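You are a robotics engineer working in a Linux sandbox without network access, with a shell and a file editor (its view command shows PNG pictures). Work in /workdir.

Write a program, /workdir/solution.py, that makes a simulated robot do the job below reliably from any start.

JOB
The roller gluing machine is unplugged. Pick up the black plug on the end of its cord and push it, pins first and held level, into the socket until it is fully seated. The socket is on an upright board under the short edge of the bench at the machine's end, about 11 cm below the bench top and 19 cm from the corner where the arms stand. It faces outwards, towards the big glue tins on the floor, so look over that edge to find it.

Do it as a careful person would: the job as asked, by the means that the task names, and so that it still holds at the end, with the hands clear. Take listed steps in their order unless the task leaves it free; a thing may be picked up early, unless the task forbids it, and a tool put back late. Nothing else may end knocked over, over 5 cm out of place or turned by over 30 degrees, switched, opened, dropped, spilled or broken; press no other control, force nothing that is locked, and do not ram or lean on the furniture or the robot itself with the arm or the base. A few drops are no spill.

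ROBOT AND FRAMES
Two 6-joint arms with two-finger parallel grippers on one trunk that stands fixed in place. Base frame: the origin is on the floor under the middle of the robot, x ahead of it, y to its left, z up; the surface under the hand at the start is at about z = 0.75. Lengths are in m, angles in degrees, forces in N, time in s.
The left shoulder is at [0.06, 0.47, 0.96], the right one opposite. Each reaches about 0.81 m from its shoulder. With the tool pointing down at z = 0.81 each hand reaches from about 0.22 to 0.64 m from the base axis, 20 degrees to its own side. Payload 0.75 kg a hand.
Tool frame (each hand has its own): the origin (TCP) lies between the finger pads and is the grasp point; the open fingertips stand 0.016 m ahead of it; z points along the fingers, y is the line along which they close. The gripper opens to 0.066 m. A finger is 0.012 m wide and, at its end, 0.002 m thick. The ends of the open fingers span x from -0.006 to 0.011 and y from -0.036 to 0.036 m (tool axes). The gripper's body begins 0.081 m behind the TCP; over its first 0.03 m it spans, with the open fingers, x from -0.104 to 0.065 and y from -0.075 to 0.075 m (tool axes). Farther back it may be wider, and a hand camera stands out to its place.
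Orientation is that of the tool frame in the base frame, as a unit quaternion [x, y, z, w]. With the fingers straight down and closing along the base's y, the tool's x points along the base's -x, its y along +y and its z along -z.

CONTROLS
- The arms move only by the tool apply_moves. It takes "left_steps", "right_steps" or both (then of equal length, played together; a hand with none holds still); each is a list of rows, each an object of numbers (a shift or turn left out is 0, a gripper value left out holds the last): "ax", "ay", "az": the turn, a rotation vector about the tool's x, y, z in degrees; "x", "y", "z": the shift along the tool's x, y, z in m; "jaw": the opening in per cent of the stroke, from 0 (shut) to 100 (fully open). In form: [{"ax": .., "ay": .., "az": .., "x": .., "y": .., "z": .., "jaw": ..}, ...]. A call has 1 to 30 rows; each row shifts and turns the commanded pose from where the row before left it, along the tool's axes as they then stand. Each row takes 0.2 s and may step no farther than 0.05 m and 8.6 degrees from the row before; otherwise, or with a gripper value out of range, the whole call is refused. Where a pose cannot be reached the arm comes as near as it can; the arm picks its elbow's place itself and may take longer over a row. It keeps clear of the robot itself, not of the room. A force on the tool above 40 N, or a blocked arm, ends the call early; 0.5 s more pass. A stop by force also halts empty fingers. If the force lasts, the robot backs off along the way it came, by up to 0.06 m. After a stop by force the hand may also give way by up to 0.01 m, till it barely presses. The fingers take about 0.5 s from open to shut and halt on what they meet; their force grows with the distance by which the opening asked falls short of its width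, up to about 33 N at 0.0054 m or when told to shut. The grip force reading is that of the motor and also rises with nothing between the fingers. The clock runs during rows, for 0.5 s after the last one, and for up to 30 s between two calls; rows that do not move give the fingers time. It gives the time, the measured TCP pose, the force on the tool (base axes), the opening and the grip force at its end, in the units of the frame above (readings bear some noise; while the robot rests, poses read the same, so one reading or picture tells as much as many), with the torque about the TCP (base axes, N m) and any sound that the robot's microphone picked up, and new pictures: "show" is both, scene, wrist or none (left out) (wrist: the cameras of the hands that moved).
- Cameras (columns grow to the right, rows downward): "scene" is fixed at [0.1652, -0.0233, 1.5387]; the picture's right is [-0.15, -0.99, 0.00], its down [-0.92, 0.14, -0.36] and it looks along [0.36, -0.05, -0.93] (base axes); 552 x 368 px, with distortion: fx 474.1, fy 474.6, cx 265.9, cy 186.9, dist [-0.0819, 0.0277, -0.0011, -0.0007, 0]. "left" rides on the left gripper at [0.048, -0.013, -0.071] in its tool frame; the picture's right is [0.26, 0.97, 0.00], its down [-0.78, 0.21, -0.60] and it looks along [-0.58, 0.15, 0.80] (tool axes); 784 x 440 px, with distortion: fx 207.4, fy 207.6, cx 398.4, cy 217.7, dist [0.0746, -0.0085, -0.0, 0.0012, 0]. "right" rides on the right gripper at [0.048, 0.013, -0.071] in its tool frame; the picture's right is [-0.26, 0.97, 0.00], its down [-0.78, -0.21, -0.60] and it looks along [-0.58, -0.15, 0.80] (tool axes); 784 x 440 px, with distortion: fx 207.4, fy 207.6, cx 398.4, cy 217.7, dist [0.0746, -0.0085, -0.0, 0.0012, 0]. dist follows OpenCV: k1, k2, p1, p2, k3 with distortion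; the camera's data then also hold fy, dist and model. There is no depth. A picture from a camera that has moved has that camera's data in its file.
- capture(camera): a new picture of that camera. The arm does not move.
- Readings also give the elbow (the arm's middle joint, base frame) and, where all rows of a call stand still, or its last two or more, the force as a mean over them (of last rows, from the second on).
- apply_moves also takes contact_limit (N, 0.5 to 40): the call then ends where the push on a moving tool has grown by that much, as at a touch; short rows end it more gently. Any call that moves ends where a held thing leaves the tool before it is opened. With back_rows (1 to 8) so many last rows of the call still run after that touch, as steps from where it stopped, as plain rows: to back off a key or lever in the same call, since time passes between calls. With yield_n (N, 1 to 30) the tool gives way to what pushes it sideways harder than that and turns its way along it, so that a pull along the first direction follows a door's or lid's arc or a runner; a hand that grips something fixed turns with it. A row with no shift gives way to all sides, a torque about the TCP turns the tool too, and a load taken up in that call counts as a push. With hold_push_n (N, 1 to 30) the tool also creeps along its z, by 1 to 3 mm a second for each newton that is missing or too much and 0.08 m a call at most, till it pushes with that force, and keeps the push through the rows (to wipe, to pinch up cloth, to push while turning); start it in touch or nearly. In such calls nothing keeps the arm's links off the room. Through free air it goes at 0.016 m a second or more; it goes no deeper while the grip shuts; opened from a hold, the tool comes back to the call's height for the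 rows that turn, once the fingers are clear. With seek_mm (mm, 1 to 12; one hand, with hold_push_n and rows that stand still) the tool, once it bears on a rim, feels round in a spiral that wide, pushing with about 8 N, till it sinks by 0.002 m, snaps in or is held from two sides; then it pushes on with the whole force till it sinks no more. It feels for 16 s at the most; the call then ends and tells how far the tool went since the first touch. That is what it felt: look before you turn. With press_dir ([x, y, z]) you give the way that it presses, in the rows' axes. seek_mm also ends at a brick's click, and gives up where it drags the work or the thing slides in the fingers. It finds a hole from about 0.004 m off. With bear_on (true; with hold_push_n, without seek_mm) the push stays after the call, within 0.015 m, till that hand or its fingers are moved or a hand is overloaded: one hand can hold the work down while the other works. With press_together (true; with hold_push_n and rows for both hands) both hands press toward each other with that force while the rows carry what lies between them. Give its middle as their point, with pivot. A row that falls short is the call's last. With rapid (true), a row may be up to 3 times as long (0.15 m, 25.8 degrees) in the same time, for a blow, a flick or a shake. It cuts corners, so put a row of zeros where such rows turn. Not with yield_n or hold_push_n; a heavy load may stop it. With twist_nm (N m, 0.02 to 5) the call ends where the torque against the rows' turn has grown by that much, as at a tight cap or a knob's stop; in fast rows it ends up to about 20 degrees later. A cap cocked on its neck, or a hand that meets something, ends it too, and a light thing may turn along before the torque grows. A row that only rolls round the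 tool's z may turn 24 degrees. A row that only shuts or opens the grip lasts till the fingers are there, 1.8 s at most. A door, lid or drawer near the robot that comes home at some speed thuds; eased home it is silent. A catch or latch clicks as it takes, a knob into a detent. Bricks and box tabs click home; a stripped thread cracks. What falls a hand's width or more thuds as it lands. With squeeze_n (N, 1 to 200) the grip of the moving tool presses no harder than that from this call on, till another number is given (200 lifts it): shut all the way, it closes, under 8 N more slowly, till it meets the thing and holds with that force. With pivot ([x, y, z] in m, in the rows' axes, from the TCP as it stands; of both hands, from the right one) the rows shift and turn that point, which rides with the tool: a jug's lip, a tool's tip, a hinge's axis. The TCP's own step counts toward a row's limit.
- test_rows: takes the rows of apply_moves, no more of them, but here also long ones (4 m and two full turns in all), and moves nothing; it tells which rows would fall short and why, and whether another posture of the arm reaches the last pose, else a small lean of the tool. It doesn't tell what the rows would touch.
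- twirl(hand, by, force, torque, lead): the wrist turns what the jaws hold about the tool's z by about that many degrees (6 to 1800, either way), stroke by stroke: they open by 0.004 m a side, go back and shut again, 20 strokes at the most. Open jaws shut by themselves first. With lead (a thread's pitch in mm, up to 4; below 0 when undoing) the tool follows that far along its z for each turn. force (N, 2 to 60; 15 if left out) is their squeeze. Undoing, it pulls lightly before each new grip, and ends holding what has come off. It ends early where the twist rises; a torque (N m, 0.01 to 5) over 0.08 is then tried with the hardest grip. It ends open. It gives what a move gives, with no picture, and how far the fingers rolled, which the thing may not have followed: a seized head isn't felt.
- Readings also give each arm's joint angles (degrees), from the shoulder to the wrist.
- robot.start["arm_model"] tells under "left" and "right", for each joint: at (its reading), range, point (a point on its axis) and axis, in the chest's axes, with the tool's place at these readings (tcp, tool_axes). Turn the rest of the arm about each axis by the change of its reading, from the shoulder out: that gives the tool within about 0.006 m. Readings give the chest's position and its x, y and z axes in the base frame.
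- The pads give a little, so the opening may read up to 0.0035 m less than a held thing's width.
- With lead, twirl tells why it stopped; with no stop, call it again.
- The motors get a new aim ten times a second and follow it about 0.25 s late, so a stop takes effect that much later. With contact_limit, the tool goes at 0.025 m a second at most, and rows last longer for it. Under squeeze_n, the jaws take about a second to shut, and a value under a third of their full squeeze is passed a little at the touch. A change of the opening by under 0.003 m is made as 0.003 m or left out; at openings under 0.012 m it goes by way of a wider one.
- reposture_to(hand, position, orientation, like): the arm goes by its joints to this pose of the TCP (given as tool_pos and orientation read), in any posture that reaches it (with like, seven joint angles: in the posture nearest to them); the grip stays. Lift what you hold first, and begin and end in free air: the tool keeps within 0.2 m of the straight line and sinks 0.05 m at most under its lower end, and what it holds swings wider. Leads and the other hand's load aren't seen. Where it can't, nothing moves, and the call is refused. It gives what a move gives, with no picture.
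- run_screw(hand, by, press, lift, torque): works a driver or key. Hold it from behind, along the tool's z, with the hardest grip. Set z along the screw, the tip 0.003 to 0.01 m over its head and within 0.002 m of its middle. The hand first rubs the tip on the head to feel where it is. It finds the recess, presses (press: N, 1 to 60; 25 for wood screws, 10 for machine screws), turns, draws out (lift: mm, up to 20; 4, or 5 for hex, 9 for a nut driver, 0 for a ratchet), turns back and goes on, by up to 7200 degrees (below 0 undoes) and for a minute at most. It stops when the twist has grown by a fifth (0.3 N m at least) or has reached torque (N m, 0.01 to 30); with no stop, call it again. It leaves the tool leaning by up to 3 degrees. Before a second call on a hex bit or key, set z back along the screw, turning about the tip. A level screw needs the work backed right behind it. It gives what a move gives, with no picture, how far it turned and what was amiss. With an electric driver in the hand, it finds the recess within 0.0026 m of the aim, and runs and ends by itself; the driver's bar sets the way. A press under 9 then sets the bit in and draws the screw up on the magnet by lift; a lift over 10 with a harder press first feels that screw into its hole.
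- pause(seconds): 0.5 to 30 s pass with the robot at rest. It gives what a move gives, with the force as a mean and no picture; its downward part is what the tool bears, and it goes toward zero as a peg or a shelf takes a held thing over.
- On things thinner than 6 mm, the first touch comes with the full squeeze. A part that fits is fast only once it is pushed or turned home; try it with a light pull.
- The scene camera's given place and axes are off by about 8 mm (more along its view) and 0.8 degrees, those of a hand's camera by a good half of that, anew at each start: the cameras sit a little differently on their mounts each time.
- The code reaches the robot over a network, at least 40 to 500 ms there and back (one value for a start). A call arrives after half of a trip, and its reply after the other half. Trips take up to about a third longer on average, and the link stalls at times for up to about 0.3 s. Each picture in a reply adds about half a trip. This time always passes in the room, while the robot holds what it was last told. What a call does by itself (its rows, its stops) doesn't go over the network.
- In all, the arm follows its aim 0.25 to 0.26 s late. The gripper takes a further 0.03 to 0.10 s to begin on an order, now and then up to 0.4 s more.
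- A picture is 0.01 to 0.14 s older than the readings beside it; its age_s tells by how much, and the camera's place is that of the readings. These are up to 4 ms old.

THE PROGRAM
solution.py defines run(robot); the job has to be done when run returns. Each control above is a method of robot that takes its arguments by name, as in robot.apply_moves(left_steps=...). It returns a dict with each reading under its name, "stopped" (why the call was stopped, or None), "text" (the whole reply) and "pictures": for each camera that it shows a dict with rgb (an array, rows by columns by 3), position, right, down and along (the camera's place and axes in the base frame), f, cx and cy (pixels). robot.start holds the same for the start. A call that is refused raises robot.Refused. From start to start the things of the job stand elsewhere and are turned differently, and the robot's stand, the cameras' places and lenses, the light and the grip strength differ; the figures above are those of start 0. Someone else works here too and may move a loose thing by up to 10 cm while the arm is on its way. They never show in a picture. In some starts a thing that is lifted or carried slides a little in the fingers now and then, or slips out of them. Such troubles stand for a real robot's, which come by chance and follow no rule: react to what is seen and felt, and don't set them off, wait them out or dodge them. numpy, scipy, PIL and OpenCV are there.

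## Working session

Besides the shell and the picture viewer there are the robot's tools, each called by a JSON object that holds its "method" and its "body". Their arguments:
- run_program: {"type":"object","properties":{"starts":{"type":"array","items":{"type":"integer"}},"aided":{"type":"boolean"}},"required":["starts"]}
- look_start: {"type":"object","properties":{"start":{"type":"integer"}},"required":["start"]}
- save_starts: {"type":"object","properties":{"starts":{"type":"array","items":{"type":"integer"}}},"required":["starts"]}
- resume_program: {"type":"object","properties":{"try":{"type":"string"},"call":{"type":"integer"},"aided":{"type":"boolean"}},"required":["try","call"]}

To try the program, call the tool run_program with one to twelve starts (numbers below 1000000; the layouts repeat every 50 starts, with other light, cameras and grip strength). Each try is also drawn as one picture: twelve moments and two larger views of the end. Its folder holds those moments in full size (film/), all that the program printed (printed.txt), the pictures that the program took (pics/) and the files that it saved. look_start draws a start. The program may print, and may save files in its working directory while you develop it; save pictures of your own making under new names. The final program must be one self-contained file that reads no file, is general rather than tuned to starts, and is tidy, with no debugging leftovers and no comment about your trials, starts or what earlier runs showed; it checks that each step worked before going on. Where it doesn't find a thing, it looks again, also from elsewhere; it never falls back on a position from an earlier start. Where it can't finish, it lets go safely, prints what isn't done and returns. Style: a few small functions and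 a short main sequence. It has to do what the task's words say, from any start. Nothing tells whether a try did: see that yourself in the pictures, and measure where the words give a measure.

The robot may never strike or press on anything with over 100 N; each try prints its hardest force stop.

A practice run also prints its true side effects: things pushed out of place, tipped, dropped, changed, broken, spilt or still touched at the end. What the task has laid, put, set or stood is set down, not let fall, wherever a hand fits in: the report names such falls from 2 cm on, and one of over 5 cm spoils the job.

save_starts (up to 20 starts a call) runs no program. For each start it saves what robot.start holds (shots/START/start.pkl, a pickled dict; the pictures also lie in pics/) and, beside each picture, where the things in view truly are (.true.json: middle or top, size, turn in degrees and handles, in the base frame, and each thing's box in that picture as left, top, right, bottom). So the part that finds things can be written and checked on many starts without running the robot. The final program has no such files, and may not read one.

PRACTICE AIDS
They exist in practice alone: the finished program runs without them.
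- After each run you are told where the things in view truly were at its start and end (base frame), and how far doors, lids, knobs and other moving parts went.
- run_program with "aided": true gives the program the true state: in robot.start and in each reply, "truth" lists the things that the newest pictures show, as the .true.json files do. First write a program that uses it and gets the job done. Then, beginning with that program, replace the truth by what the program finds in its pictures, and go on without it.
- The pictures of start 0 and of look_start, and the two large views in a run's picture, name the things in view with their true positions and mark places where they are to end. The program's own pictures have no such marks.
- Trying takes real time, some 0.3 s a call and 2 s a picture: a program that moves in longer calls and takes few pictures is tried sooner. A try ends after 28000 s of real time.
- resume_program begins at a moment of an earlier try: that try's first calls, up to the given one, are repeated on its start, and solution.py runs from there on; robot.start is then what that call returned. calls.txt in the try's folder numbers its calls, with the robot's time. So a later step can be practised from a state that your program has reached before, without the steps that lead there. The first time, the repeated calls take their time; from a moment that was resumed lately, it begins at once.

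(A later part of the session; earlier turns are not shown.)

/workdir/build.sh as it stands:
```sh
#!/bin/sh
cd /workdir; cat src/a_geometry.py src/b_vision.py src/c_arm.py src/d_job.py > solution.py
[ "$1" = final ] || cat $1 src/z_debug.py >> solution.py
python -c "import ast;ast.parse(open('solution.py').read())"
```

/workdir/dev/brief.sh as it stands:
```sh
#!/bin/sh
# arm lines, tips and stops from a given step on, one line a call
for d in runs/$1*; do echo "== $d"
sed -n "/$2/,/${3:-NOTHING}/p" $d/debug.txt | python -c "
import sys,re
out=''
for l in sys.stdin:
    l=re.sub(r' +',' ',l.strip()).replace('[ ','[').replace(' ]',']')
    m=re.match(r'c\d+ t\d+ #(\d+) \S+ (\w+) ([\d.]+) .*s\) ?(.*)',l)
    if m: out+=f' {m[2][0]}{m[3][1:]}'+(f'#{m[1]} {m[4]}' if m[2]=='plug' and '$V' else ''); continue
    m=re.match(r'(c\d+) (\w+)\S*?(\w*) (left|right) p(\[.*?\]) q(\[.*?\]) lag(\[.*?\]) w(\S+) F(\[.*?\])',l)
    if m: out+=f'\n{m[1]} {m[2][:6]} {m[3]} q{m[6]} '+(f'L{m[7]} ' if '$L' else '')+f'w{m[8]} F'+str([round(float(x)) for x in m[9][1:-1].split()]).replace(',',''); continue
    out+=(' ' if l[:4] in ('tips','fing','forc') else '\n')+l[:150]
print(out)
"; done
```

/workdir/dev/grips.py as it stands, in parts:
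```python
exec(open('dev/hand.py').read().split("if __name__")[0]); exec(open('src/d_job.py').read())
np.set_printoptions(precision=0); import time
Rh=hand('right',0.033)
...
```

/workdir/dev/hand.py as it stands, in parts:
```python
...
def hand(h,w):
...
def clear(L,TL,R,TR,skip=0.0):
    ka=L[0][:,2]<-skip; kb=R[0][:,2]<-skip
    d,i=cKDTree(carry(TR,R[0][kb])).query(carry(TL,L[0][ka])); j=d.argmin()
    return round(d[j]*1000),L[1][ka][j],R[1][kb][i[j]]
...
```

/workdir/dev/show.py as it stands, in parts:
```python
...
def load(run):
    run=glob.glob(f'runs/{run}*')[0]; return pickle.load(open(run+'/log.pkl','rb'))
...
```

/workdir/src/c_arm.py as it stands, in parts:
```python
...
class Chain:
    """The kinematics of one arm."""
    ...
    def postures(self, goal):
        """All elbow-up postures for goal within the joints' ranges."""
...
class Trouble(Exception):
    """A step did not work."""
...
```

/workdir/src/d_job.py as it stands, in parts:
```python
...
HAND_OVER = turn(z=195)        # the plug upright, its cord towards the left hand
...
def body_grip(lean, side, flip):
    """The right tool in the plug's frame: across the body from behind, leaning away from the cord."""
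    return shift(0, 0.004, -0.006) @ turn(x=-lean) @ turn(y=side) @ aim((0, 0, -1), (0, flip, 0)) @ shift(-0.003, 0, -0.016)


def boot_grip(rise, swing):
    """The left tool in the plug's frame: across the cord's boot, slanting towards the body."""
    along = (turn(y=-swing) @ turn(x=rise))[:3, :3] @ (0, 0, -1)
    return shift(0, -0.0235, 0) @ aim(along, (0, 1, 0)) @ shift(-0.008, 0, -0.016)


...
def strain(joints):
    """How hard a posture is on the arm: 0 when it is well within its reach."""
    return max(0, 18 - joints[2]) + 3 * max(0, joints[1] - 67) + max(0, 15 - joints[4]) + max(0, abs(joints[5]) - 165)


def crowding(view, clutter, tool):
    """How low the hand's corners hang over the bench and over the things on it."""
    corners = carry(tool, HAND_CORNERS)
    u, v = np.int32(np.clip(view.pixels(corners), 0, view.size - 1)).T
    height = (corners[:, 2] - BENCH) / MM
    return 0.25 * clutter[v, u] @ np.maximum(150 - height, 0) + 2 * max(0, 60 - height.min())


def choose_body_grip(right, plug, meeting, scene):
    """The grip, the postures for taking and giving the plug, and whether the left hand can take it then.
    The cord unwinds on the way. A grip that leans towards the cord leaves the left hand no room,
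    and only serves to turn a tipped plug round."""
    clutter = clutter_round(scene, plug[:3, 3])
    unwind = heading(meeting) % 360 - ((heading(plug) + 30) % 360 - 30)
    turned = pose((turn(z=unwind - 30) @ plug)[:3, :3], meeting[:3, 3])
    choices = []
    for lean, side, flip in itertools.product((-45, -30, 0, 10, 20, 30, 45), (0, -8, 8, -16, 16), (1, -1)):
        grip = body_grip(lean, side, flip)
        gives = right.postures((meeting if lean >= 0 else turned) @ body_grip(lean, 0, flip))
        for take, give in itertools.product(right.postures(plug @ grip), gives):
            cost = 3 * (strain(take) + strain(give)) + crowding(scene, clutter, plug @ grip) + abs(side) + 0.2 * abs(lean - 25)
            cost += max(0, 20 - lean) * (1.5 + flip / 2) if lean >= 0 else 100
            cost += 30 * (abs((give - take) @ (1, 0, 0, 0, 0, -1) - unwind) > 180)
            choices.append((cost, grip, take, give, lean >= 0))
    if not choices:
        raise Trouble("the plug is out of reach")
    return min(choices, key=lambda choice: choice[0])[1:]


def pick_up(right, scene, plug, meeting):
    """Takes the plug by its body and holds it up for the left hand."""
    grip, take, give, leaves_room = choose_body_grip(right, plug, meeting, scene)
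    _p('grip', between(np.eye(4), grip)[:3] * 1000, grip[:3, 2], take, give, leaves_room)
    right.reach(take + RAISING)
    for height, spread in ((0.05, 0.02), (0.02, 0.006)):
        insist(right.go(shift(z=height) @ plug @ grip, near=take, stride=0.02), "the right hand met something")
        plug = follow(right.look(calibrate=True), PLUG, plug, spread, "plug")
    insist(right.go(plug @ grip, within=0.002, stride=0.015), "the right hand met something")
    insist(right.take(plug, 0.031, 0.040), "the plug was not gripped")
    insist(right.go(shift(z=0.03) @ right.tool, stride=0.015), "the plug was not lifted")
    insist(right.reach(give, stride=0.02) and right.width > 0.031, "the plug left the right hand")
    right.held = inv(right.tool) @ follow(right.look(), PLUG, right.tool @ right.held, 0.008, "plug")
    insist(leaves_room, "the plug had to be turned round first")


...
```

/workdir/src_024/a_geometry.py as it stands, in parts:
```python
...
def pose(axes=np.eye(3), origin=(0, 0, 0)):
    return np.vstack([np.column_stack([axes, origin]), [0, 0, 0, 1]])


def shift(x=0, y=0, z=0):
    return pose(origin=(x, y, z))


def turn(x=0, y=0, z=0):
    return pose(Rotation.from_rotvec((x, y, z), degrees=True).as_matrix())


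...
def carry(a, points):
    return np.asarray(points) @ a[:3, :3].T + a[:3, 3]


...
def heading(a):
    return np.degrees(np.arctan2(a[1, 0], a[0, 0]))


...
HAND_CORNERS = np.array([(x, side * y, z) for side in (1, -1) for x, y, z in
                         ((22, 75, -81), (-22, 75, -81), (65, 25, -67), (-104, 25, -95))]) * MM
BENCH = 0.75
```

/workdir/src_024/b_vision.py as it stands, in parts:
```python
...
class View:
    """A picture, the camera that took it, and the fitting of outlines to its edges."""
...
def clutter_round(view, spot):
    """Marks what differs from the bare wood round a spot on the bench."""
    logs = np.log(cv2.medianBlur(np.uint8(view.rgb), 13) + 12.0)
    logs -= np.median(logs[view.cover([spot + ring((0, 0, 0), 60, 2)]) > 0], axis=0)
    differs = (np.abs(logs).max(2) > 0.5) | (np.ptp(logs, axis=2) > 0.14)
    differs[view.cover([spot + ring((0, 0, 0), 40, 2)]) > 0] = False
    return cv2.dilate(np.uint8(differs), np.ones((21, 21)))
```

```bash
cd /workdir && cat > /tmp/t.py <<'EOF'
exec(open('dev/grips.py').read().split("for s in [")[0])
for s in (3,8):
    T={}
    for f in glob.glob(f'shots/{s}/pics/*.true.json'):
        d=json.load(open(f)); d=d if isinstance(d,list) else d.get('things',d)
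        for t in d: T[t['name']]=t
    st=pickle.load(open(f'shots/{s}/start.pkl','rb')); right=Chain(st,'right'); p=T['roller gluing machine plug']
    k=np.array(T['wooden mallet']['centre'][:2])-(0.264,-0.314); scene=View(st['pictures']['scene'])
    meeting=shift(k[0]-0.06,k[1]-0.10,0.82)@HAND_OVER
    for name,plug in (('orig',shift(*p['centre'])@turn(z=p['yaw'])@turn(x=-45)@shift(z=0.0095)),('turned',shift(*meeting[:2,3],0.775)@turn(z=165)@turn(x=-45)),('turned195',shift(*meeting[:2,3],0.775)@turn(z=195)@turn(x=-45))):
        clutter=clutter_round(scene,plug[:3,3])
        for lean,flip in itertools.product((-15,-10,0,10),(1,-1)):
            grip=body_grip(lean,0,flip)
            for take in right.postures(plug@grip):
                print(s,name,lean,flip,take,'strain',round(strain(take)),'crowd',round(crowding(scene,clutter,plug@grip)),'low',round(1000*(carry(plug@grip,Rh[0])[:,2].min()-BENCH)), round(1000*(carry(plug@grip,HAND_CORNERS)[:,2].min()-BENCH)))
EOF
python /tmp/t.py; cat dev/hand.py | head -40
```

```text
3 turned -15 1 [ 39.  35. 102.  44.  25. -73.] strain 0 crowd 86 low 15 59
3 turned -15 1 [  39.   35.  102. -136.  -25.  107.] strain 40 crowd 86 low 15 59
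3 turned -15 -1 [ 38.  35. 103.  46.  25. 104.] strain 0 crowd 102 low 15 61
3 turned -15 -1 [  38.   35.  103. -134.  -25.  -76.] strain 40 crowd 102 low 15 61
3 turned -10 1 [ 37.  34. 105.  61.  23. -92.] strain 0 crowd 120 low 15 50
3 turned -10 1 [  37.   34.  105. -119.  -23.   88.] strain 38 crowd 120 low 15 50
3 turned -10 -1 [ 37.  34. 106.  64.  23.  86.] strain 0 crowd 131 low 15 47
3 turned -10 -1 [  37.   34.  106. -116.  -23.  -94.] strain 38 crowd 131 low 15 47
3 turned 0 1 [  35.   35.  110.   96.   27. -127.] strain 0 crowd 174 low 14 33
3 turned 0 1 [ 35.  35. 110. -84. -27.  53.] strain 42 crowd 174 low 14 33
3 turned 0 -1 [ 34.  36. 111.  98.  28.  50.] strain 0 crowd 209 low 14 21
3 turned 0 -1 [  34.   36.  111.  -82.  -28. -130.] strain 43 crowd 209 low 14 21
3 turned 10 1 [  32.   38.  114.  115.   38. -149.] strain 0 crowd 232 low 14 15
3 turned 10 1 [ 32.  38. 114. -65. -38.  31.] strain 53 crowd 232 low 14 15
3 turned 10 -1 [ 32.  39. 114. 116.  38.  30.] strain 0 crowd 289 low -6 -6
3 turned 10 -1 [  32.   39.  114.  -64.  -38. -150.] strain 53 crowd 289 low -6 -6
3 turned195 -15 1 [ 35.  41.  89.  40.  47. -98.] strain 0 crowd 71 low 15 59
3 turned195 -15 1 [  35.   41.   89. -140.  -47.   82.] strain 62 crowd 71 low 15 59
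3 turned195 -15 -1 [34. 41. 90. 41. 47. 81.] strain 0 crowd 77 low 15 61
3 turned195 -15 -1 [  34.   41.   90. -139.  -47.  -99.] strain 62 crowd 77 low 15 61
3 turned195 -10 1 [  33.   41.   91.   48.   47. -106.] strain 0 crowd 95 low 15 50
3 turned195 -10 1 [  33.   41.   91. -132.  -47.   74.] strain 62 crowd 95 low 15 50
3 turned195 -10 -1 [32. 41. 91. 48. 47. 73.] strain 0 crowd 111 low 15 47
3 turned195 -10 -1 [  32.   41.   91. -132.  -47. -107.] strain 62 crowd 111 low 15 47
3 turned195 0 1 [  29.   43.   93.   62.   51. -120.] strain 0 crowd 144 low 14 33
3 turned195 0 1 [  29.   43.   93. -118.  -51.   60.] strain 66 crowd 144 low 14 33
3 turned195 0 -1 [29. 44. 93. 62. 51. 59.] strain 0 crowd 176 low 14 21
3 turned195 0 -1 [  29.   44.   93. -118.  -51. -121.] strain 66 crowd 176 low 14 21
3 turned195 10 1 [  26.   46.   93.   73.   57. -131.] strain 0 crowd 195 low 14 15
3 turned195 10 1 [  26.   46.   93. -107.  -57.   49.] strain 72 crowd 195 low 14 15
3 turned195 10 -1 [26. 47. 93. 73. 57. 48.] strain 0 crowd 250 low -6 -6
3 turned195 10 -1 [  26.   47.   93. -107.  -57. -132.] strain 72 crowd 250 low -6 -6
8 turned -15 1 [ 39.  35. 102.  44.  25. -73.] strain 0 crowd 40 low 15 59
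8 turned -15 1 [  39.   35.  102. -136.  -25.  107.] strain 40 crowd 40 low 15 59
8 turned -15 -1 [ 38.  35. 103.  45.  25. 104.] strain 0 crowd 15 low 15 61
8 turned -15 -1 [  38.   35.  103. -135.  -25.  -76.] strain 40 crowd 15 low 15 61
8 turned -10 1 [ 38.  34. 105.  61.  23. -91.] strain 0 crowd 35 low 15 50
8 turned -10 1 [  38.   34.  105. -119.  -23.   89.] strain 38 crowd 35 low 15 50
8 turned -10 -1 [ 37.  34. 106.  64.  23.  86.] strain 0 crowd 52 low 15 47
8 turned -10 -1 [  37.   34.  106. -116.  -23.  -94.] strain 38 crowd 52 low 15 47
8 turned 0 1 [  35.   35.  110.   96.   27. -127.] strain 0 crowd 85 low 14 33
8 turned 0 1 [ 35.  35. 110. -84. -27.  53.] strain 42 crowd 85 low 14 33
8 turned 0 -1 [ 35.  36. 111.  98.  28.  50.] strain 0 crowd 111 low 14 21
8 turned 0 -1 [  35.   36.  111.  -82.  -28. -130.] strain 43 crowd 111 low 14 21
8 turned 10 1 [  32.   38.  114.  115.   38. -149.] strain 0 crowd 127 low 14 15
8 turned 10 1 [ 32.  38. 114. -65. -38.  31.] strain 53 crowd 127 low 14 15
8 turned 10 -1 [ 32.  39. 114. 116.  38.  30.] strain 0 crowd 172 low -6 -6
8 turned 10 -1 [  32.   39.  114.  -64.  -38. -150.] strain 53 crowd 172 low -6 -6
8 turned195 -15 1 [ 35.  41.  89.  40.  47. -98.] strain 0 crowd 48 low 15 59
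8 turned195 -15 1 [  35.   41.   89. -140.  -47.   82.] strain 62 crowd 48 low 15 59
8 turned195 -15 -1 [34. 41. 90. 41. 47. 81.] strain 0 crowd 22 low 15 61
8 turned195 -15 -1 [  34.   41.   90. -139.  -47.  -99.] strain 62 crowd 22 low 15 61
8 turned195 -10 1 [  33.   41.   91.   48.   47. -106.] strain 0 crowd 69 low 15 50
8 turned195 -10 1 [  33.   41.   91. -132.  -47.   74.] strain 62 crowd 69 low 15 50
8 turned195 -10 -1 [32. 41. 91. 48. 47. 73.] strain 0 crowd 51 low 15 47
8 turned195 -10 -1 [  32.   41.   91. -132.  -47. -107.] strain 62 crowd 51 low 15 47
8 turned195 0 1 [  29.   43.   93.   62.   51. -120.] strain 0 crowd 84 low 14 33
8 turned195 0 1 [  29.   43.   93. -118.  -51.   60.] strain 66 crowd 84 low 14 33
8 turned195 0 -1 [29. 44. 93. 62. 51. 59.] strain 0 crowd 111 low 14 21
8 turned195 0 -1 [  29.   44.   93. -118.  -51. -121.] strain 66 crowd 111 low 14 21
8 turned195 10 1 [  26.   46.   93.   73.   57. -131.] strain 0 crowd 124 low 14 15
8 turned195 10 1 [  26.   46.   93. -107.  -57.   49.] strain 72 crowd 124 low 14 15
8 turned195 10 -1 [26. 47. 93. 73. 57. 48.] strain 0 crowd 195 low -6 -6
8 turned195 10 -1 [  26.   47.   93. -107.  -57. -132.] strain 72 crowd 195 low -6 -6
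exec(open('dev/tools.py').read())
from scipy.spatial import cKDTree
def frustum(a,b):
    a=np.array(a);b=np.array(b);P=[]
    for t in np.linspace(0,1,int(abs(a[4]-b[4])/0.004)+2):
        x0,x1,y0,y1,z=a+(b-a)*t
        X,Y=np.meshgrid(np.linspace(x0,x1,int(abs(x1-x0)/0.004)+2),np.linspace(y0,y1,int(abs(y1-y0)/0.004)+2))
        P.append(np.c_[X.ravel(),Y.ravel(),np.full(X.size,z)])
    return np.vstack(P)
def box(x0,x1,y0,y1,z0,z1): return frustum((x0,x1,y0,y1,z0),(x0,x1,y0,y1,z1))
def hand(h,w):
    parts={}
    for s in (1,-1):
        parts[f'f{s}']=np.vstack([frustum((-0.0022,0.008,s*w,s*(w+0.002),0.016),(-0.018,0.018,s*(w+0.004),s*(w+0.02),-0.03)),frustum((-0.018,0.018,s*(w+0.004),s*(w+0.02),-0.03),(-0.03,0.026,s*(w+0.005),s*(w+0.028),-0.07)),box(-0.018,0.018,s*(w+0.005),s*(w+0.028),-0.07,-0.095)])
    parts['rail']=box(-0.022,0.022,-0.075,0.075,-0.081,-0.12)
    parts['motor']=box(-0.025,0.025,-0.025,0.025,-0.12,-0.22)
    c=-0.013 if h=='left' else 0.013
    parts['cube']=np.vstack([box(0.04,0.065,c-0.012,c+0.012,-0.067,-0.092),box(0.02,0.05,c-0.004,c+0.004,-0.085,-0.10)])
    parts['housing']=np.vstack([box(-0.104,-0.05,-0.025,0.025,-0.095,-0.15),box(-0.06,-0.02,-0.018,0.018,-0.11,-0.15)])
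    return np.vstack(list(parts.values())),np.concatenate([[k]*len(v) for k,v in parts.items()])
def clear(L,TL,R,TR,skip=0.0):
    ka=L[0][:,2]<-skip; kb=R[0][:,2]<-skip
    d,i=cKDTree(carry(TR,R[0][kb])).query(carry(TL,L[0][ka])); j=d.argmin()
    return round(d[j]*1000),L[1][ka][j],R[1][kb][i[j]]
def GR(lam,cam,y=0.004): return shift(0,y,-0.006)@turn(x=-lam)@aim((0,0,-1),(0,cam,0))@shift(-0.003,0,-0.016)
def GL(e,A):
    E,a=np.radians([e,A]); return shift(0,-0.0235,0)@aim((np.cos(E)*np.sin(a),np.sin(E),-np.cos(E)*np.cos(a)),(0,1,0))@shift(-0.0079,0,-0.016)
if __name__=='__main__':
    print(GR(20,1)[:3,2])
    L=hand('left',0.014); R=hand('right',0.018); Ro=hand('right',0.026)
    for e,A in ((30,43),(35,43),(45,30),(55,30),(55,43),(35,60),(45,20)):
        print(e,A,' | '.join('%2d %-7s %-7s %2d'%(*clear(L,GL(e,A),R,GR(lam,cam),0.02),clear(L,GL(e,A),Ro,GR(lam,cam),-1)[0]) for lam in (0,15,30) for cam in (1,-1)))
```

```bash
cd /workdir && cat > /tmp/t.py <<'EOF'
exec(open('dev/grips.py').read().split("for s in [")[0])
L=hand('left',0.014); R=hand('right',0.018); Lo=hand('left',0.033); Ro=hand('right',0.033)
for g in ((50,30),(46,35),(42,40)):
    for lean in (-10,0,10,20):
        print(g,lean,[(clear(L,boot_grip(*g),R,body_grip(lean,0,f),0.02), clear(L,boot_grip(*g),Ro,body_grip(lean,0,f),0.02)[0]) for f in (1,-1)])
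EOF
python /tmp/t.py | sed 's/np.str_//g'
```

```text
(50, 30) -10 [((0, ('rail'), ('housing')), 0), ((1, ('f1'), ('cube')), 1)]
(50, 30) 0 [((0, ('rail'), ('housing')), 0), ((14, ('f1'), ('cube')), 14)]
(50, 30) 10 [((21, ('rail'), ('housing')), 21), ((26, ('cube'), ('cube')), 26)]
(50, 30) 20 [((46, ('rail'), ('housing')), 46), ((36, ('cube'), ('cube')), 36)]
(46, 35) -10 [((0, ('rail'), ('housing')), 0), ((0, ('f1'), ('cube')), 0)]
(46, 35) 0 [((0, ('rail'), ('housing')), 0), ((8, ('f1'), ('cube')), 8)]
(46, 35) 10 [((13, ('rail'), ('housing')), 13), ((26, ('f1'), ('cube')), 26)]
(46, 35) 20 [((38, ('rail'), ('housing')), 38), ((39, ('cube'), ('cube')), 39)]
(42, 40) -10 [((0, ('rail'), ('housing')), 0), ((0, ('f1'), ('cube')), 0)]
(42, 40) 0 [((0, ('rail'), ('housing')), 0), ((4, ('f1'), ('cube')), 4)]
(42, 40) 10 [((6, ('rail'), ('housing')), 6), ((22, ('f1'), ('cube')), 22)]
(42, 40) 20 [((31, ('rail'), ('housing')), 31), ((39, ('f1'), ('cube')), 39)]
```

```bash
cd /workdir && python - <<'EOF'
p='src/d_job.py'; s=open(p).read()
old=s[s.index("def choose_body_grip("):s.index("def pick_up(")]
new='''def choose_body_grip(right, plug, meeting, scene):
    """The grip, the postures for taking and giving the plug, and whether the left hand can take it then.
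    The cord unwinds on the way. A grip that leans towards the cord leaves the left hand no room,
    and only serves to bring a tipped plug round to where a better grip reaches it."""
    clutter = clutter_round(scene, plug[:3, 3])
    unwind = heading(meeting) % 360 - ((heading(plug) + 30) % 360 - 30)
    turned = pose((turn(z=unwind - 20) @ plug)[:3, :3], meeting[:3, 3])
    leans = [(0, -1, 25), (10, -1, 10), (10, 1, 30)] + list(itertools.product((20, 30, 45), (1, -1), [0]))
    if abs(unwind) > 50 or np.linalg.norm((plug - meeting)[:2, 3]) > 0.06:
        leans += itertools.product((-45, -30), (1, -1), [100])
    choices = []
    for (lean, flip, tightness), side in itertools.product(leans, (0, -8, 8, -16, 16)):
        grip = body_grip(lean, side, flip)
        gives = right.postures((meeting if lean >= 0 else turned) @ body_grip(lean, 0, flip))
        for take, give in itertools.product(right.postures(plug @ grip), gives):
            winds = abs((give - take) @ (1, 0, 0, 0, 0, -1) - unwind) > 180
            cost = tightness + 3 * (strain(take) + strain(give)) + crowding(scene, clutter, plug @ grip)
            choices.append((cost + abs(side) + 0.2 * abs(lean - 25) + 30 * winds, grip, take, give, lean >= 0))
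    if not choices:
        raise Trouble("the plug is out of reach")
    return min(choices, key=lambda choice: choice[0])[1:]


'''
s=s.replace(old,new); open(p,'w').write(s)
EOF
python dev/grips.py 3 8 4 9 && ./build.sh && python -c "import solution"
```

```text
3 -55 -45 survey [47. 21. 98. -1. 41.  3.] [ 0.  7. -7.] [47. 57. 51.  0. 72. 12.] [ 46.  40.  74.   0.  66. 140.] False mallet 127 156 124 92 raised z 904
3 -55 -45 survey [ 46.  13. 111.  -1.  37.   1.] [  0.   0. -10.] [ 32.  38. 106.  83.  35.  56.] [ 45.  40.  74.   0.  66. 120.] True mallet 152 94 76 80 raised z 884
8 -54 -45 survey [ 54.  19. 102.  -5.  40.  12.] [ 0.  7. -7.] [52. 53. 59.  0. 68. 16.] [ 46.  40.  74.   0.  66. 140.] False mallet 153 202 168 105 raised z 901
8 -54 -45 survey [ 46.  13. 111.  -1.  37.   1.] [  0.   0. -10.] [ 32.  38. 106.  83.  35.  56.] [ 45.  40.  74.   0.  66. 120.] True mallet 152 94 76 80 raised z 884
4 -125 1 survey [42. 28. 84.  1. 47. -4.] [ -1.  -2. -10.] [38. 65. 34. 11. 76. 71.] [ 45.  43.  68.  10.  63. 116.] True mallet 77 79 -7 -7 raised z 921
9 -85 6 survey [ 33.  21.  96.   6.  43. -16.] [  0.  -2. -10.] [35. 63. 37.  2. 83. 29.] [ 33.  39.  77.  11.  61. 103.] True mallet 127 118 82 55 raised z 914
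```

{"method": "run_program", "body": {"starts": [2,3,8,13,7,10], "aided": true}}

```text
start 2: the program ran to its end; ended at 235 s after 127 calls; force stops 0; side effects: none; picture: runs/025_start2/film.png
truly, at the start (base frame, m): roller gluing machine plug middle [0.475, -0.037, 0.771], turned 89.0 degrees; socket middle [0.43, 0.048, 0.64], turned -180.0 degrees; wooden mallet middle [0.694, -0.266, 0.804], turned 151.0 degrees; tangle of rubber bands middle [0.615, -0.07, 0.769], turned 105.0 degrees; tangle of rubber bands middle [0.637, -0.154, 0.769], turned 105.0 degrees; white work tray middle [0.565, -0.335, 0.765], turned 90.0 degrees; tangle of rubber bands middle [0.659, -0.235, 0.769], turned 105.0 degrees; rubber band tin middle [0.666, -0.145, 0.769], turned 105.0 degrees; tangle of rubber bands middle [0.673, -0.055, 0.769], turned 105.0 degrees; tangle of rubber bands middle [0.695, -0.137, 0.769], turned 105.0 degrees; tangle of rubber bands middle [0.717, -0.219, 0.769], turned 105.0 degrees; glue pot lid middle [0.72, -0.359, 0.834], turned 90.0 degrees; yellow glue pot middle [0.72, -0.359, 0.793], turned 90.0 degrees; leather strip middle [0.768, -0.152, 0.751], turned 110.0 degrees; yellow pull ring middle [0.671, -0.409, 0.752], turned 98.0 degrees
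truly, at the end (base frame, m): roller gluing machine plug middle [0.377, 0.012, 0.769], turned 134.0 degrees; socket middle [0.43, 0.048, 0.64], turned -180.0 degrees; roller gluing machine cord middle [0.618, 0.046, 0.593]; tangle of rubber bands middle [0.615, -0.07, 0.769], turned 105.0 degrees; batch card middle [0.552, -0.52, 0.759], turned 99.0 degrees; glued block of batch cards middle [0.548, -0.525, 0.755], turned 92.0 degrees; tangle of rubber bands middle [0.673, -0.055, 0.769], turned 105.0 degrees; white work tray middle [0.565, -0.335, 0.765], turned 90.0 degrees; rubber stamp middle [0.545, -0.65, 0.79], turned 90.0 degrees; wooden mallet middle [0.694, -0.266, 0.804], turned 151.0 degrees; tangle of rubber bands middle [0.637, -0.154, 0.769], turned 105.0 degrees; rubber band tin middle [0.666, -0.145, 0.769], turned 105.0 degrees; tangle of rubber bands middle [0.695, -0.137, 0.769], turned 105.0 degrees; yellow pull ring middle [0.671, -0.409, 0.752], turned 98.0 degrees; glue pot lid middle [0.72, -0.359, 0.834], turned 90.0 degrees; tally sheet middle [0.687, -0.507, 0.764], its own corners [[0.772, -0.577, 0.763], [0.781, -0.45, 0.764], [0.602, -0.437, 0.764], [0.593, -0.565, 0.763]], 100% lying open
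Once more: the boot was not gripped.
Once more: the plug was not found.
Once more: the plug was not found.
Once more: the plug was not found.
Once more: the plug was not found.
The plug is not seated: the plug was not found.

start 3: the program ran to its end; ended at 280 s after 141 calls; force stops 0; side effects: none; picture: runs/025_start3/film.png
truly, at the start (base frame, m): roller gluing machine plug middle [0.443, -0.06, 0.766], turned -55.0 degrees; socket middle [0.48, -0.002, 0.64], turned -180.0 degrees; wooden mallet middle [0.744, -0.316, 0.804], turned 151.0 degrees; roller gluing machine cord middle [0.576, 0.002, 0.661]; tangle of rubber bands middle [0.665, -0.12, 0.769], turned 105.0 degrees
truly, at the end (base frame, m): roller gluing machine plug middle [0.443, -0.091, 0.766], turned -88.0 degrees; socket middle [0.48, -0.002, 0.64], turned -180.0 degrees; roller gluing machine cord middle [0.584, -0.002, 0.656]; white work tray middle [0.615, -0.385, 0.765], turned 90.0 degrees; batch card middle [0.602, -0.57, 0.759], turned 99.0 degrees; glued block of batch cards middle [0.598, -0.575, 0.755], turned 92.0 degrees; tangle of rubber bands middle [0.665, -0.12, 0.769], turned 105.0 degrees; wooden mallet middle [0.744, -0.316, 0.804], turned 151.0 degrees; tangle of rubber bands middle [0.723, -0.105, 0.769], turned 105.0 degrees; rubber stamp middle [0.595, -0.7, 0.79], turned 90.0 degrees; red tin cap middle [0.344, 0.377, 0.359], turned 93.0 degrees
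Once more: the plug had to be turned round first.
Once more: the plug had to be turned round first.
Once more: the plug had to be turned round first.
Once more: the plug had to be turned round first.
Once more: the plug had to be turned round first.
The plug is not seated: the plug had to be turned round first.

start 8: the program ran to its end; ended at 277 s after 143 calls; force stops 0; side effects: none; picture: runs/025_start8/film.png
truly, at the start (base frame, m): roller gluing machine plug middle [0.396, -0.041, 0.766], turned -54.0 degrees; socket middle [0.48, -0.002, 0.64], turned -180.0 degrees; roller gluing machine cord middle [0.558, 0.003, 0.661]; wooden mallet middle [0.744, -0.316, 0.804], turned 151.0 degrees; tangle of rubber bands middle [0.665, -0.12, 0.769], turned 105.0 degrees
truly, at the end (base frame, m): roller gluing machine plug middle [0.426, -0.069, 0.766], turned -71.0 degrees; socket middle [0.48, -0.002, 0.64], turned -180.0 degrees; roller gluing machine cord middle [0.566, -0.001, 0.661]; white work tray middle [0.615, -0.385, 0.765], turned 90.0 degrees; batch card middle [0.602, -0.57, 0.759], turned 99.0 degrees; glued block of batch cards middle [0.598, -0.575, 0.755], turned 92.0 degrees; tangle of rubber bands middle [0.665, -0.12, 0.769], turned 105.0 degrees; tangle of rubber bands middle [0.723, -0.105, 0.769], turned 105.0 degrees; wooden mallet middle [0.744, -0.316, 0.804], turned 151.0 degrees; rubber stamp middle [0.595, -0.7, 0.79], turned 90.0 degrees; red tin cap middle [0.344, 0.377, 0.359], turned 93.0 degrees
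Once more: the plug had to be turned round first.
Once more: the plug had to be turned round first.
Once more: the plug had to be turned round first.
Once more: the plug had to be turned round first.
Once more: the plug had to be turned round first.
The plug is not seated: the plug had to be turned round first.

start 13: the program ran to its end; ended at 112 s after 82 calls; force stops 0; side effects: none; picture: runs/025_start13/film.png
truly, at the start (base frame, m): roller gluing machine plug middle [0.396, -0.082, 0.771], turned -163.0 degrees; socket middle [0.48, 0.048, 0.64], turned -180.0 degrees; wooden mallet middle [0.745, -0.266, 0.804], turned 151.0 degrees; tangle of rubber bands middle [0.665, -0.07, 0.769], turned 105.0 degrees; tangle of rubber bands middle [0.687, -0.153, 0.769], turned 105.0 degrees; white work tray middle [0.615, -0.335, 0.765], turned 90.0 degrees
truly, at the end (base frame, m): roller gluing machine plug middle [0.48, 0.062, 0.64], turned 0.0 degrees; socket middle [0.48, 0.048, 0.64], turned -180.0 degrees; roller gluing machine cord middle [0.667, 0.045, 0.605]; tangle of rubber bands middle [0.665, -0.07, 0.769], turned 105.0 degrees; batch card middle [0.602, -0.52, 0.759], turned 99.0 degrees; glued block of batch cards middle [0.598, -0.525, 0.755], turned 92.0 degrees; white work tray middle [0.615, -0.335, 0.765], turned 90.0 degrees; rubber stamp middle [0.595, -0.65, 0.79], turned 90.0 degrees; tangle of rubber bands middle [0.687, -0.153, 0.769], turned 105.0 degrees; rubber band tin middle [0.716, -0.144, 0.769], turned 105.0 degrees; wooden mallet middle [0.745, -0.266, 0.804], turned 151.0 degrees
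The plug is seated in the socket.

start 7: the program ran to its end; ended at 353 s after 223 calls; force stops 0; side effects: none; picture: runs/025_start7/film.png
truly, at the start (base frame, m): roller gluing machine plug middle [0.447, -0.17, 0.771], turned 151.0 degrees; socket middle [0.43, -0.002, 0.64], turned -180.0 degrees; wooden mallet middle [0.694, -0.316, 0.804], turned 151.0 degrees; white work tray middle [0.565, -0.385, 0.765], turned 90.0 degrees; glue pot lid middle [0.72, -0.409, 0.834], turned 90.0 degrees; tangle of rubber bands middle [0.659, -0.285, 0.769], turned 105.0 degrees; batch card middle [0.552, -0.57, 0.759], turned 99.0 degrees; glued block of batch cards middle [0.548, -0.575, 0.755], turned 92.0 degrees; yellow pull ring middle [0.671, -0.459, 0.752], turned 98.0 degrees; yellow glue pot middle [0.72, -0.409, 0.793], turned 90.0 degrees; tangle of rubber bands middle [0.637, -0.204, 0.769], turned 105.0 degrees; tangle of rubber bands middle [0.717, -0.269, 0.769], turned 105.0 degrees; rubber band tin middle [0.666, -0.195, 0.769], turned 105.0 degrees; tally sheet middle [0.687, -0.557, 0.764], its own corners [[0.772, -0.627, 0.763], [0.781, -0.5, 0.764], [0.602, -0.487, 0.764], [0.593, -0.615, 0.763]], 100% lying open; tangle of rubber bands middle [0.695, -0.187, 0.769], turned 105.0 degrees; tangle of rubber bands middle [0.615, -0.12, 0.769], turned 105.0 degrees
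truly, at the end (base frame, m): roller gluing machine plug middle [0.339, -0.049, 0.771], turned 152.0 degrees; socket middle [0.43, -0.002, 0.64], turned -180.0 degrees; roller gluing machine cord middle [0.591, 0.034, 0.62]; white work tray middle [0.565, -0.385, 0.765], turned 90.0 degrees; batch card middle [0.552, -0.57, 0.759], turned 99.0 degrees; glued block of batch cards middle [0.548, -0.575, 0.755], turned 92.0 degrees; tangle of rubber bands middle [0.615, -0.12, 0.769], turned 105.0 degrees; wooden mallet middle [0.694, -0.316, 0.804], turned 151.0 degrees; tangle of rubber bands middle [0.673, -0.105, 0.769], turned 105.0 degrees; rubber stamp middle [0.545, -0.7, 0.79], turned 90.0 degrees; glue pot lid middle [0.72, -0.409, 0.834], turned 90.0 degrees; yellow pull ring middle [0.671, -0.459, 0.752], turned 98.0 degrees; tangle of rubber bands middle [0.659, -0.285, 0.769], turned 105.0 degrees; tally sheet middle [0.687, -0.557, 0.764], its own corners [[0.772, -0.627, 0.763], [0.781, -0.5, 0.764], [0.602, -0.487, 0.764], [0.593, -0.615, 0.763]], 100% lying open
truly, parts that move: roller head turns from 0 (shut) to 9 (open) degrees: -0 at the start, -0 to -0 on the way, -0 at the end
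Once more: the pins did not go into the holes.
Once more: the plug is not where it should be.
Once more: the plug is not where it should be.
Once more: the plug is not where it should be.
Once more: the plug is not where it should be.
The plug is not seated: the plug is not where it should be.

start 10: the program ran to its end; ended at 192 s after 110 calls; force stops 0; side effects: none; picture: runs/025_start10/film.png
truly, at the start (base frame, m): roller gluing machine plug middle [0.326, -0.178, 0.769], turned 14.0 degrees; socket middle [0.43, -0.052, 0.64], turned -180.0 degrees; wooden mallet middle [0.694, -0.366, 0.804], turned 151.0 degrees; white work tray middle [0.565, -0.435, 0.765], turned 90.0 degrees; tangle of rubber bands middle [0.637, -0.254, 0.769], turned 105.0 degrees; tangle of rubber bands middle [0.615, -0.17, 0.769], turned 105.0 degrees; tangle of rubber bands middle [0.659, -0.335, 0.769], turned 105.0 degrees; rubber band tin middle [0.666, -0.245, 0.769], turned 105.0 degrees; glue pot lid middle [0.72, -0.459, 0.834], turned 90.0 degrees; tangle of rubber bands middle [0.695, -0.237, 0.769], turned 105.0 degrees; tangle of rubber bands middle [0.673, -0.155, 0.769], turned 105.0 degrees; tangle of rubber bands middle [0.717, -0.319, 0.769], turned 105.0 degrees
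truly, at the end (base frame, m): roller gluing machine plug middle [0.43, -0.038, 0.64], turned 0.0 degrees; socket middle [0.43, -0.052, 0.64], turned -180.0 degrees; roller gluing machine cord middle [0.646, -0.047, 0.57]; tangle of rubber bands middle [0.615, -0.17, 0.769], turned 105.0 degrees; white work tray middle [0.565, -0.435, 0.765], turned 90.0 degrees; tangle of rubber bands middle [0.673, -0.155, 0.769], turned 105.0 degrees; wooden mallet middle [0.694, -0.366, 0.804], turned 151.0 degrees; batch card middle [0.552, -0.62, 0.759], turned 99.0 degrees; glued block of batch cards middle [0.548, -0.625, 0.755], turned 92.0 degrees; tangle of rubber bands middle [0.637, -0.254, 0.769], turned 105.0 degrees; rubber band tin middle [0.666, -0.245, 0.769], turned 105.0 degrees; tangle of rubber bands middle [0.659, -0.335, 0.769], turned 105.0 degrees; glue pot lid middle [0.72, -0.459, 0.834], turned 90.0 degrees; yellow pull ring middle [0.671, -0.509, 0.752], turned 98.0 degrees; tangle of rubber bands middle [0.695, -0.237, 0.769], turned 105.0 degrees; yellow glue pot middle [0.72, -0.459, 0.793], turned 90.0 degrees
The plug is seated in the socket.
```

```bash
cd /workdir; ls runs | tail -7; V=1 dev/brief.sh 025_start2 "hand_over" | cut -c1-260 | head -34
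```

```text
024_start9
025_start10
025_start13
025_start2
025_start3
025_start7
025_start8
== runs/025_start2

c19 fetch_ lead_to q[37.8 27. 98.5 63. 45.4 105.5] w66.0 F[13 -9 -4] t.64 p.63#18 T[388. -44. 814.] y-166.0 t5
c21 fetch_ lead_to q[39.9 35. 96. 77.1 42.6 98.3] w66.0 F[-11 10 5] p.65#19 T[388. -44. 814.] y-166.0 t5
c23 fetch_ lead_to q[41.3 38.8 93.9 81.2 41.3 96.] w30.0 F[-11 11 5] p.66#20 T[388. -44. 814.] y-166.0 t5
c25 fetch_ lead_to q[42.6 41.2 92.4 84.5 40.1 94.6] w30.0 F[-10 12 6]
c26 fetch_ lead_to q[42.6 41.4 92.3 84.8 40.8 94.2] w30.0 F[-9 10 6]
c27 fetch_ lead_to q[42.6 41.1 92.2 84.8 40.4 94.9] w30.1 F[2 1 -9]
c28 fetch_ lead_to q[42.6 41.1 92.3 85.1 40.1 94.1] w30.0 F[-7 10 6] p.66#21 T[391. -47. 814.] y-166.0 t5
boot [-1.6 2. -2.5 0.3 1.5 -1.2]
c30 fetch_ lead_to q[42.7 41.9 90.7 81.6 40.3 96.1] w30.0 F[-14 13 6]
c31 fetch_ lead_to q[42.6 42. 90.6 81.5 40.4 96.] w30.0 F[-14 13 6]
c32 fetch_ lead_to q[42.7 42. 90.3 81.3 40.8 97.1] w30.4 F[-4 6 -10]
c33 fetch_ lead_to q[42.6 42. 90.2 81.6 40.7 96.6] w30.4 F[-3 5 -9] p.65#22 T[393. -48. 815.] y-166.0 t5
boot [-3.2 -0.2 1.3 0.3 -0.4 -0.1]
c35 fetch_ lead_to q[42.5 42. 90.2 82.2 40.8 96.1] w30.4 F[-4 2 -9]
c36 fetch_ lead_to q[42.5 42. 89.8 81. 41. 96.8] w30.2 F[-4 1 -11]
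c37 fetch_ lead_to q[42.5 41.9 90. 81.4 40.8 96.8] w30.4 F[12 -12 -10]
c38 fetch_ lead_to q[42.5 41.8 90.1 81.8 40.5 96.4] w30.4 F[-3 3 -8] p.65#23 T[394. -48. 817.] y-167.0 t5
boot [-3.1 -0.5 1.1 0.3 -0.4 0.1]
c40 fetch_ lead_to q[42.4 41.9 89.7 81.3 41.1 96.9] w30.6 F[-6 3 -8]
c41 fetch_ lead_to q[42.4 41.8 89.8 82.2 40.8 96.2] w30.6 F[1 -1 -9] p.64#24 T[396. -49. 820.] y-167.0 t5 p.64#25 T[396. -49. 820.] y-167.0 t5
boot [-2.6 -0.4 0.4 0.4 -0.2 0.2]
c43 fetch_ grip q[42.3 41.8 89.8 82.1 40.8 96.3] w6.2 F[-2 2 -4]
TROUBLE the boot was not gripped
c44 fetch_ grip q[42. 41.7 89.8 82.4 40.6 96.1] w30.2 F[1 2 -8]
c45 fetch_ lead_to q[37.6 34.4 96.6 80. 43.8 95.5] w30.2 F[12 -10 -8]
c46 fetch_ lead_to q[46.1 42.5 81. 23. 48.4 -72.6] w35.8 F[3 3 6]
c47 fetch_ grip q[46.2 42.5 81.2 23. 48.2 -72.6] w65.8 F[3 3 5]
c48 fetch_ lead_to q[44.5 36. 82.3 21.9 53. -72.4] w65.8 F[14 14 -5]
c49 fetch_ lead_to q[44.4 23.9 83. 21.8 52.9 -72.5] w65.8 F[4 4 -6]
c50 fetch_ lead_to q[3.4 -17.3 118.3 1.1 76.4 2.7] w65.8 F[13 2 1]
c51 fetch_ lead_to q[15.6 57.6 93.3 88. 69.3 66.7] w66.0 F[-11 2 8] t.49 s.86 s.86 s.86 p.59#30 T[377. 12. 769.] y134.0 t66 p.38#31 T[377. 12. 769.] y134.0 t66 p.40#32 T[377. 12. 769.] y134.0 t66
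c54 fetch_ lead_to q[55.6 17. 104.4 -6.1 39.7 14.6] w65.8 F[-8 -11 2] t.72 p.36#34 T[377. 12. 769.] y134.0 t66 p.29#35 T[377. 12. 769.] y134.0 t66 p.12#36 T[377. 12. 769.] y134.0 t66
```

```bash
cd /workdir && V=1 dev/brief.sh 025_start3 "find_plug" | cut -c1-240 | head -42
```

```text
== runs/025_start3
 p.73#4 T[443. -60. 766.] y-55.0 t45 p.32#5 T[443. -60. 766.] y-55.0 t45 p.31#6 T[443. -60. 766.] y-55.0 t45
c5 fetch_ lead_to q[45.3 22.1 95.6 -0.2 42.5 0.6] w66.0 F[-10 -10 2] t.75 p.37#8 T[443. -60. 766.] y-55.0 t45 p.33#9 T[443. -60. 766.] y-55.0 t45
c7 fetch_ lead_to q[46.6 13.6 109. -1. 37.2 2.4] w66.0 F[11 11 -3] t.86 p.64#11 T[443. -60. 766.] y-55.0 t45 p.33#12 T[443. -60. 766.] y-55.0 t45
grip [4.4 -4.8 7.] [-0.3 0.7 -0.7] [42.3 59.7 51.5 12.8 66.3 5.6] [45. 44. 66.8 2.6 72.4 139.] False
c9 fetch_ lead_to q[42.4 47.8 51.8 12.9 66.3 5.7] w66.0 F[-20 -18 -1]
c10 fetch_ lead_to q[42.2 55.2 50.6 12.3 71.5 6.8] w66.0 F[-19 -18 3] t.91 p.77#14 T[443. -60. 766.] y-55.0 t45
c12 fetch_ lead_to q[41.1 56.1 50.9 15.1 74.7 -0.] w66.0 F[2 3 4] t.91 p.74#16 T[443. -60. 766.] y-55.0 t45
c14 fetch_ lead_to q[41.2 58. 51.3 14.6 72.5 -0.4] w66.0 F[-2 -3 5]
c15 fetch_ grip q[41.3 58.1 51.1 14.5 72.6 -0.5] w36.5 F[-11 -10 5]
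c16 fetch_ lead_to q[41.4 56.5 50.1 14.1 75.7 0.3] w36.5 F[8 6 -8]
c17 fetch_ lead_to q[45. 44.3 66.8 2.7 72. 138.8] w36.3 F[17 17 -6] p.69#17 T[421. -81. 816.] y171.0 t43
TROUBLE the plug had to be turned round first
c19 fetch_ grip q[15.4 57.2 93.8 87.8 69. 67.] w30.0 F[4 -1 2]
c20 fetch_ lead_to q[9.2 53.5 96.9 83.4 72.4 66.6] w30.0 F[11 -2 -13]
c21 fetch_ lead_to q[45.2 48.7 68. 2.8 66.6 138.3] w36.3 F[3 3 4]
c22 fetch_ grip q[45.2 48.6 68.5 3.1 66.2 138.2] w66.0 F[1 1 4]
c23 fetch_ lead_to q[45. 43.9 67.3 3. 70.9 138.3] w66.0 F[0 3 -8]
c24 fetch_ lead_to q[44.9 31.7 67.5 2.9 70.7 138.2] w66.0 F[9 7 -4]
c25 fetch_ lead_to q[3.8 -17.3 118.6 0.7 76.6 3.8] w66.0 F[13 2 2]
c26 fetch_ lead_to q[15.6 57.3 93.6 87.7 69.4 66.4] w66.0 F[-12 3 9] t.65 s.84 s.84 s.84 p.75#22 T[423. -83. 766.] y-89.0 t45 p.35#23 T[423. -83. 766.] y-89.0 t45 p.34#24 T[423. -83. 766.] y-89.0 t45
c29 fetch_ lead_to q[44.4 16.6 104.7 0. 38.6 -0.8] w66.0 F[-9 -9 1] t.81 p.71#26 T[423. -83. 766.] y-89.0 t45 p.34#27 T[423. -83. 766.] y-89.0 t45
grip [4.4 -6.3 5.8] [-0.3 0.5 -0.8] [38.3 53.6 62.2 20.9 71.9 -151.5] [40.8 36. 83.5 17.8 51.9 -53.8] False
c31 fetch_ lead_to q[38.6 41.9 61.9 20.7 72.2 -151.2] w66.0 F[-18 -14 -2]
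c32 fetch_ lead_to q[38.4 48.9 61.4 20.4 76.8 -149.4] w66.0 F[-17 -13 1] t.89 p.75#29 T[423. -83. 766.] y-89.0 t45
c34 fetch_ lead_to q[36.8 49. 68.8 26.9 67.7 -152.9] w66.0 F[19 15 -7] t.86 p.67#31 T[423. -83. 766.] y-89.0 t45
c36 fetch_ lead_to q[38.7 51. 66.3 21.5 68.3 -150.6] w66.0 F[-17 -14 4]
c37 fetch_ grip q[38.7 51.1 65.9 21.4 68.6 -150.6] w37.3 F[-10 -9 5]
c38 fetch_ lead_to q[38.8 48.4 65. 20.8 72.2 -149.4] w37.3 F[0 1 -9]
c39 fetch_ lead_to q[40.7 35.7 83.4 17.7 52.1 -54.2] w37.3 F[17 14 -7] p.74#32 T[423. -89. 822.] y179.0 t49
TROUBLE the plug had to be turned round first
c41 fetch_ grip q[15.7 57.4 93.5 87.7 69.2 66.3] w30.0 F[-11 4 9]
c42 fetch_ lead_to q[9.6 54.2 96.3 83.1 72.6 65.9] w30.0 F[12 -3 -12]
c43 fetch_ lead_to q[40.9 41.1 84.7 19.8 45.7 -57.1] w36.3 F[3 3 4]
c44 fetch_ grip q[40.8 41.1 84.7 19.8 45.7 -57.2] w66.0 F[0 0 4]
c45 fetch_ lead_to q[39.3 34.1 86.5 18.9 50.2 -56.5] w66.0 F[13 10 -6]
c46 fetch_ lead_to q[39.3 21.9 86.9 18.7 50.3 -56.4] w66.0 F[10 9 -3]
c47 fetch_ lead_to q[3.9 -17.4 118.9 0.9 76.2 3.5] w66.0 F[13 2 3]
c48 fetch_ lead_to q[15.4 57.2 93.8 87.3 69.1 66.6] w66.0 F[-11 4 9] t.65 s.77 s.77 s.77 p.74#37 T[425. -90. 766.] y-90.0 t45 p.36#38 T[425. -90. 766.] y-90.0 t45 p.33#39 T[425. -90. 766.] y-90.0 t45
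c51 fetch_ lead_to q[43.4 16.1 105.6 -0.3 38.5 -2.] w66.0 F[-11 -9 1] t.83 p.71#41 T[425. -90. 766.] y-90.0 t45 p.33#42 T[425. -90. 766.] y-90.0 t45
grip [2.2 -6.5 6.2] [-0.1 0.5 -0.9] [40.2 56.3 55.8 13.5 78.8 -146.3] [40.8 36.3 83. 17.6 52.6 -53.5] False
c53 fetch_ lead_to q[40.2 44.8 55.4 13.3 79.2 -146.1] w66.0 F[-20 -15 -2]
```

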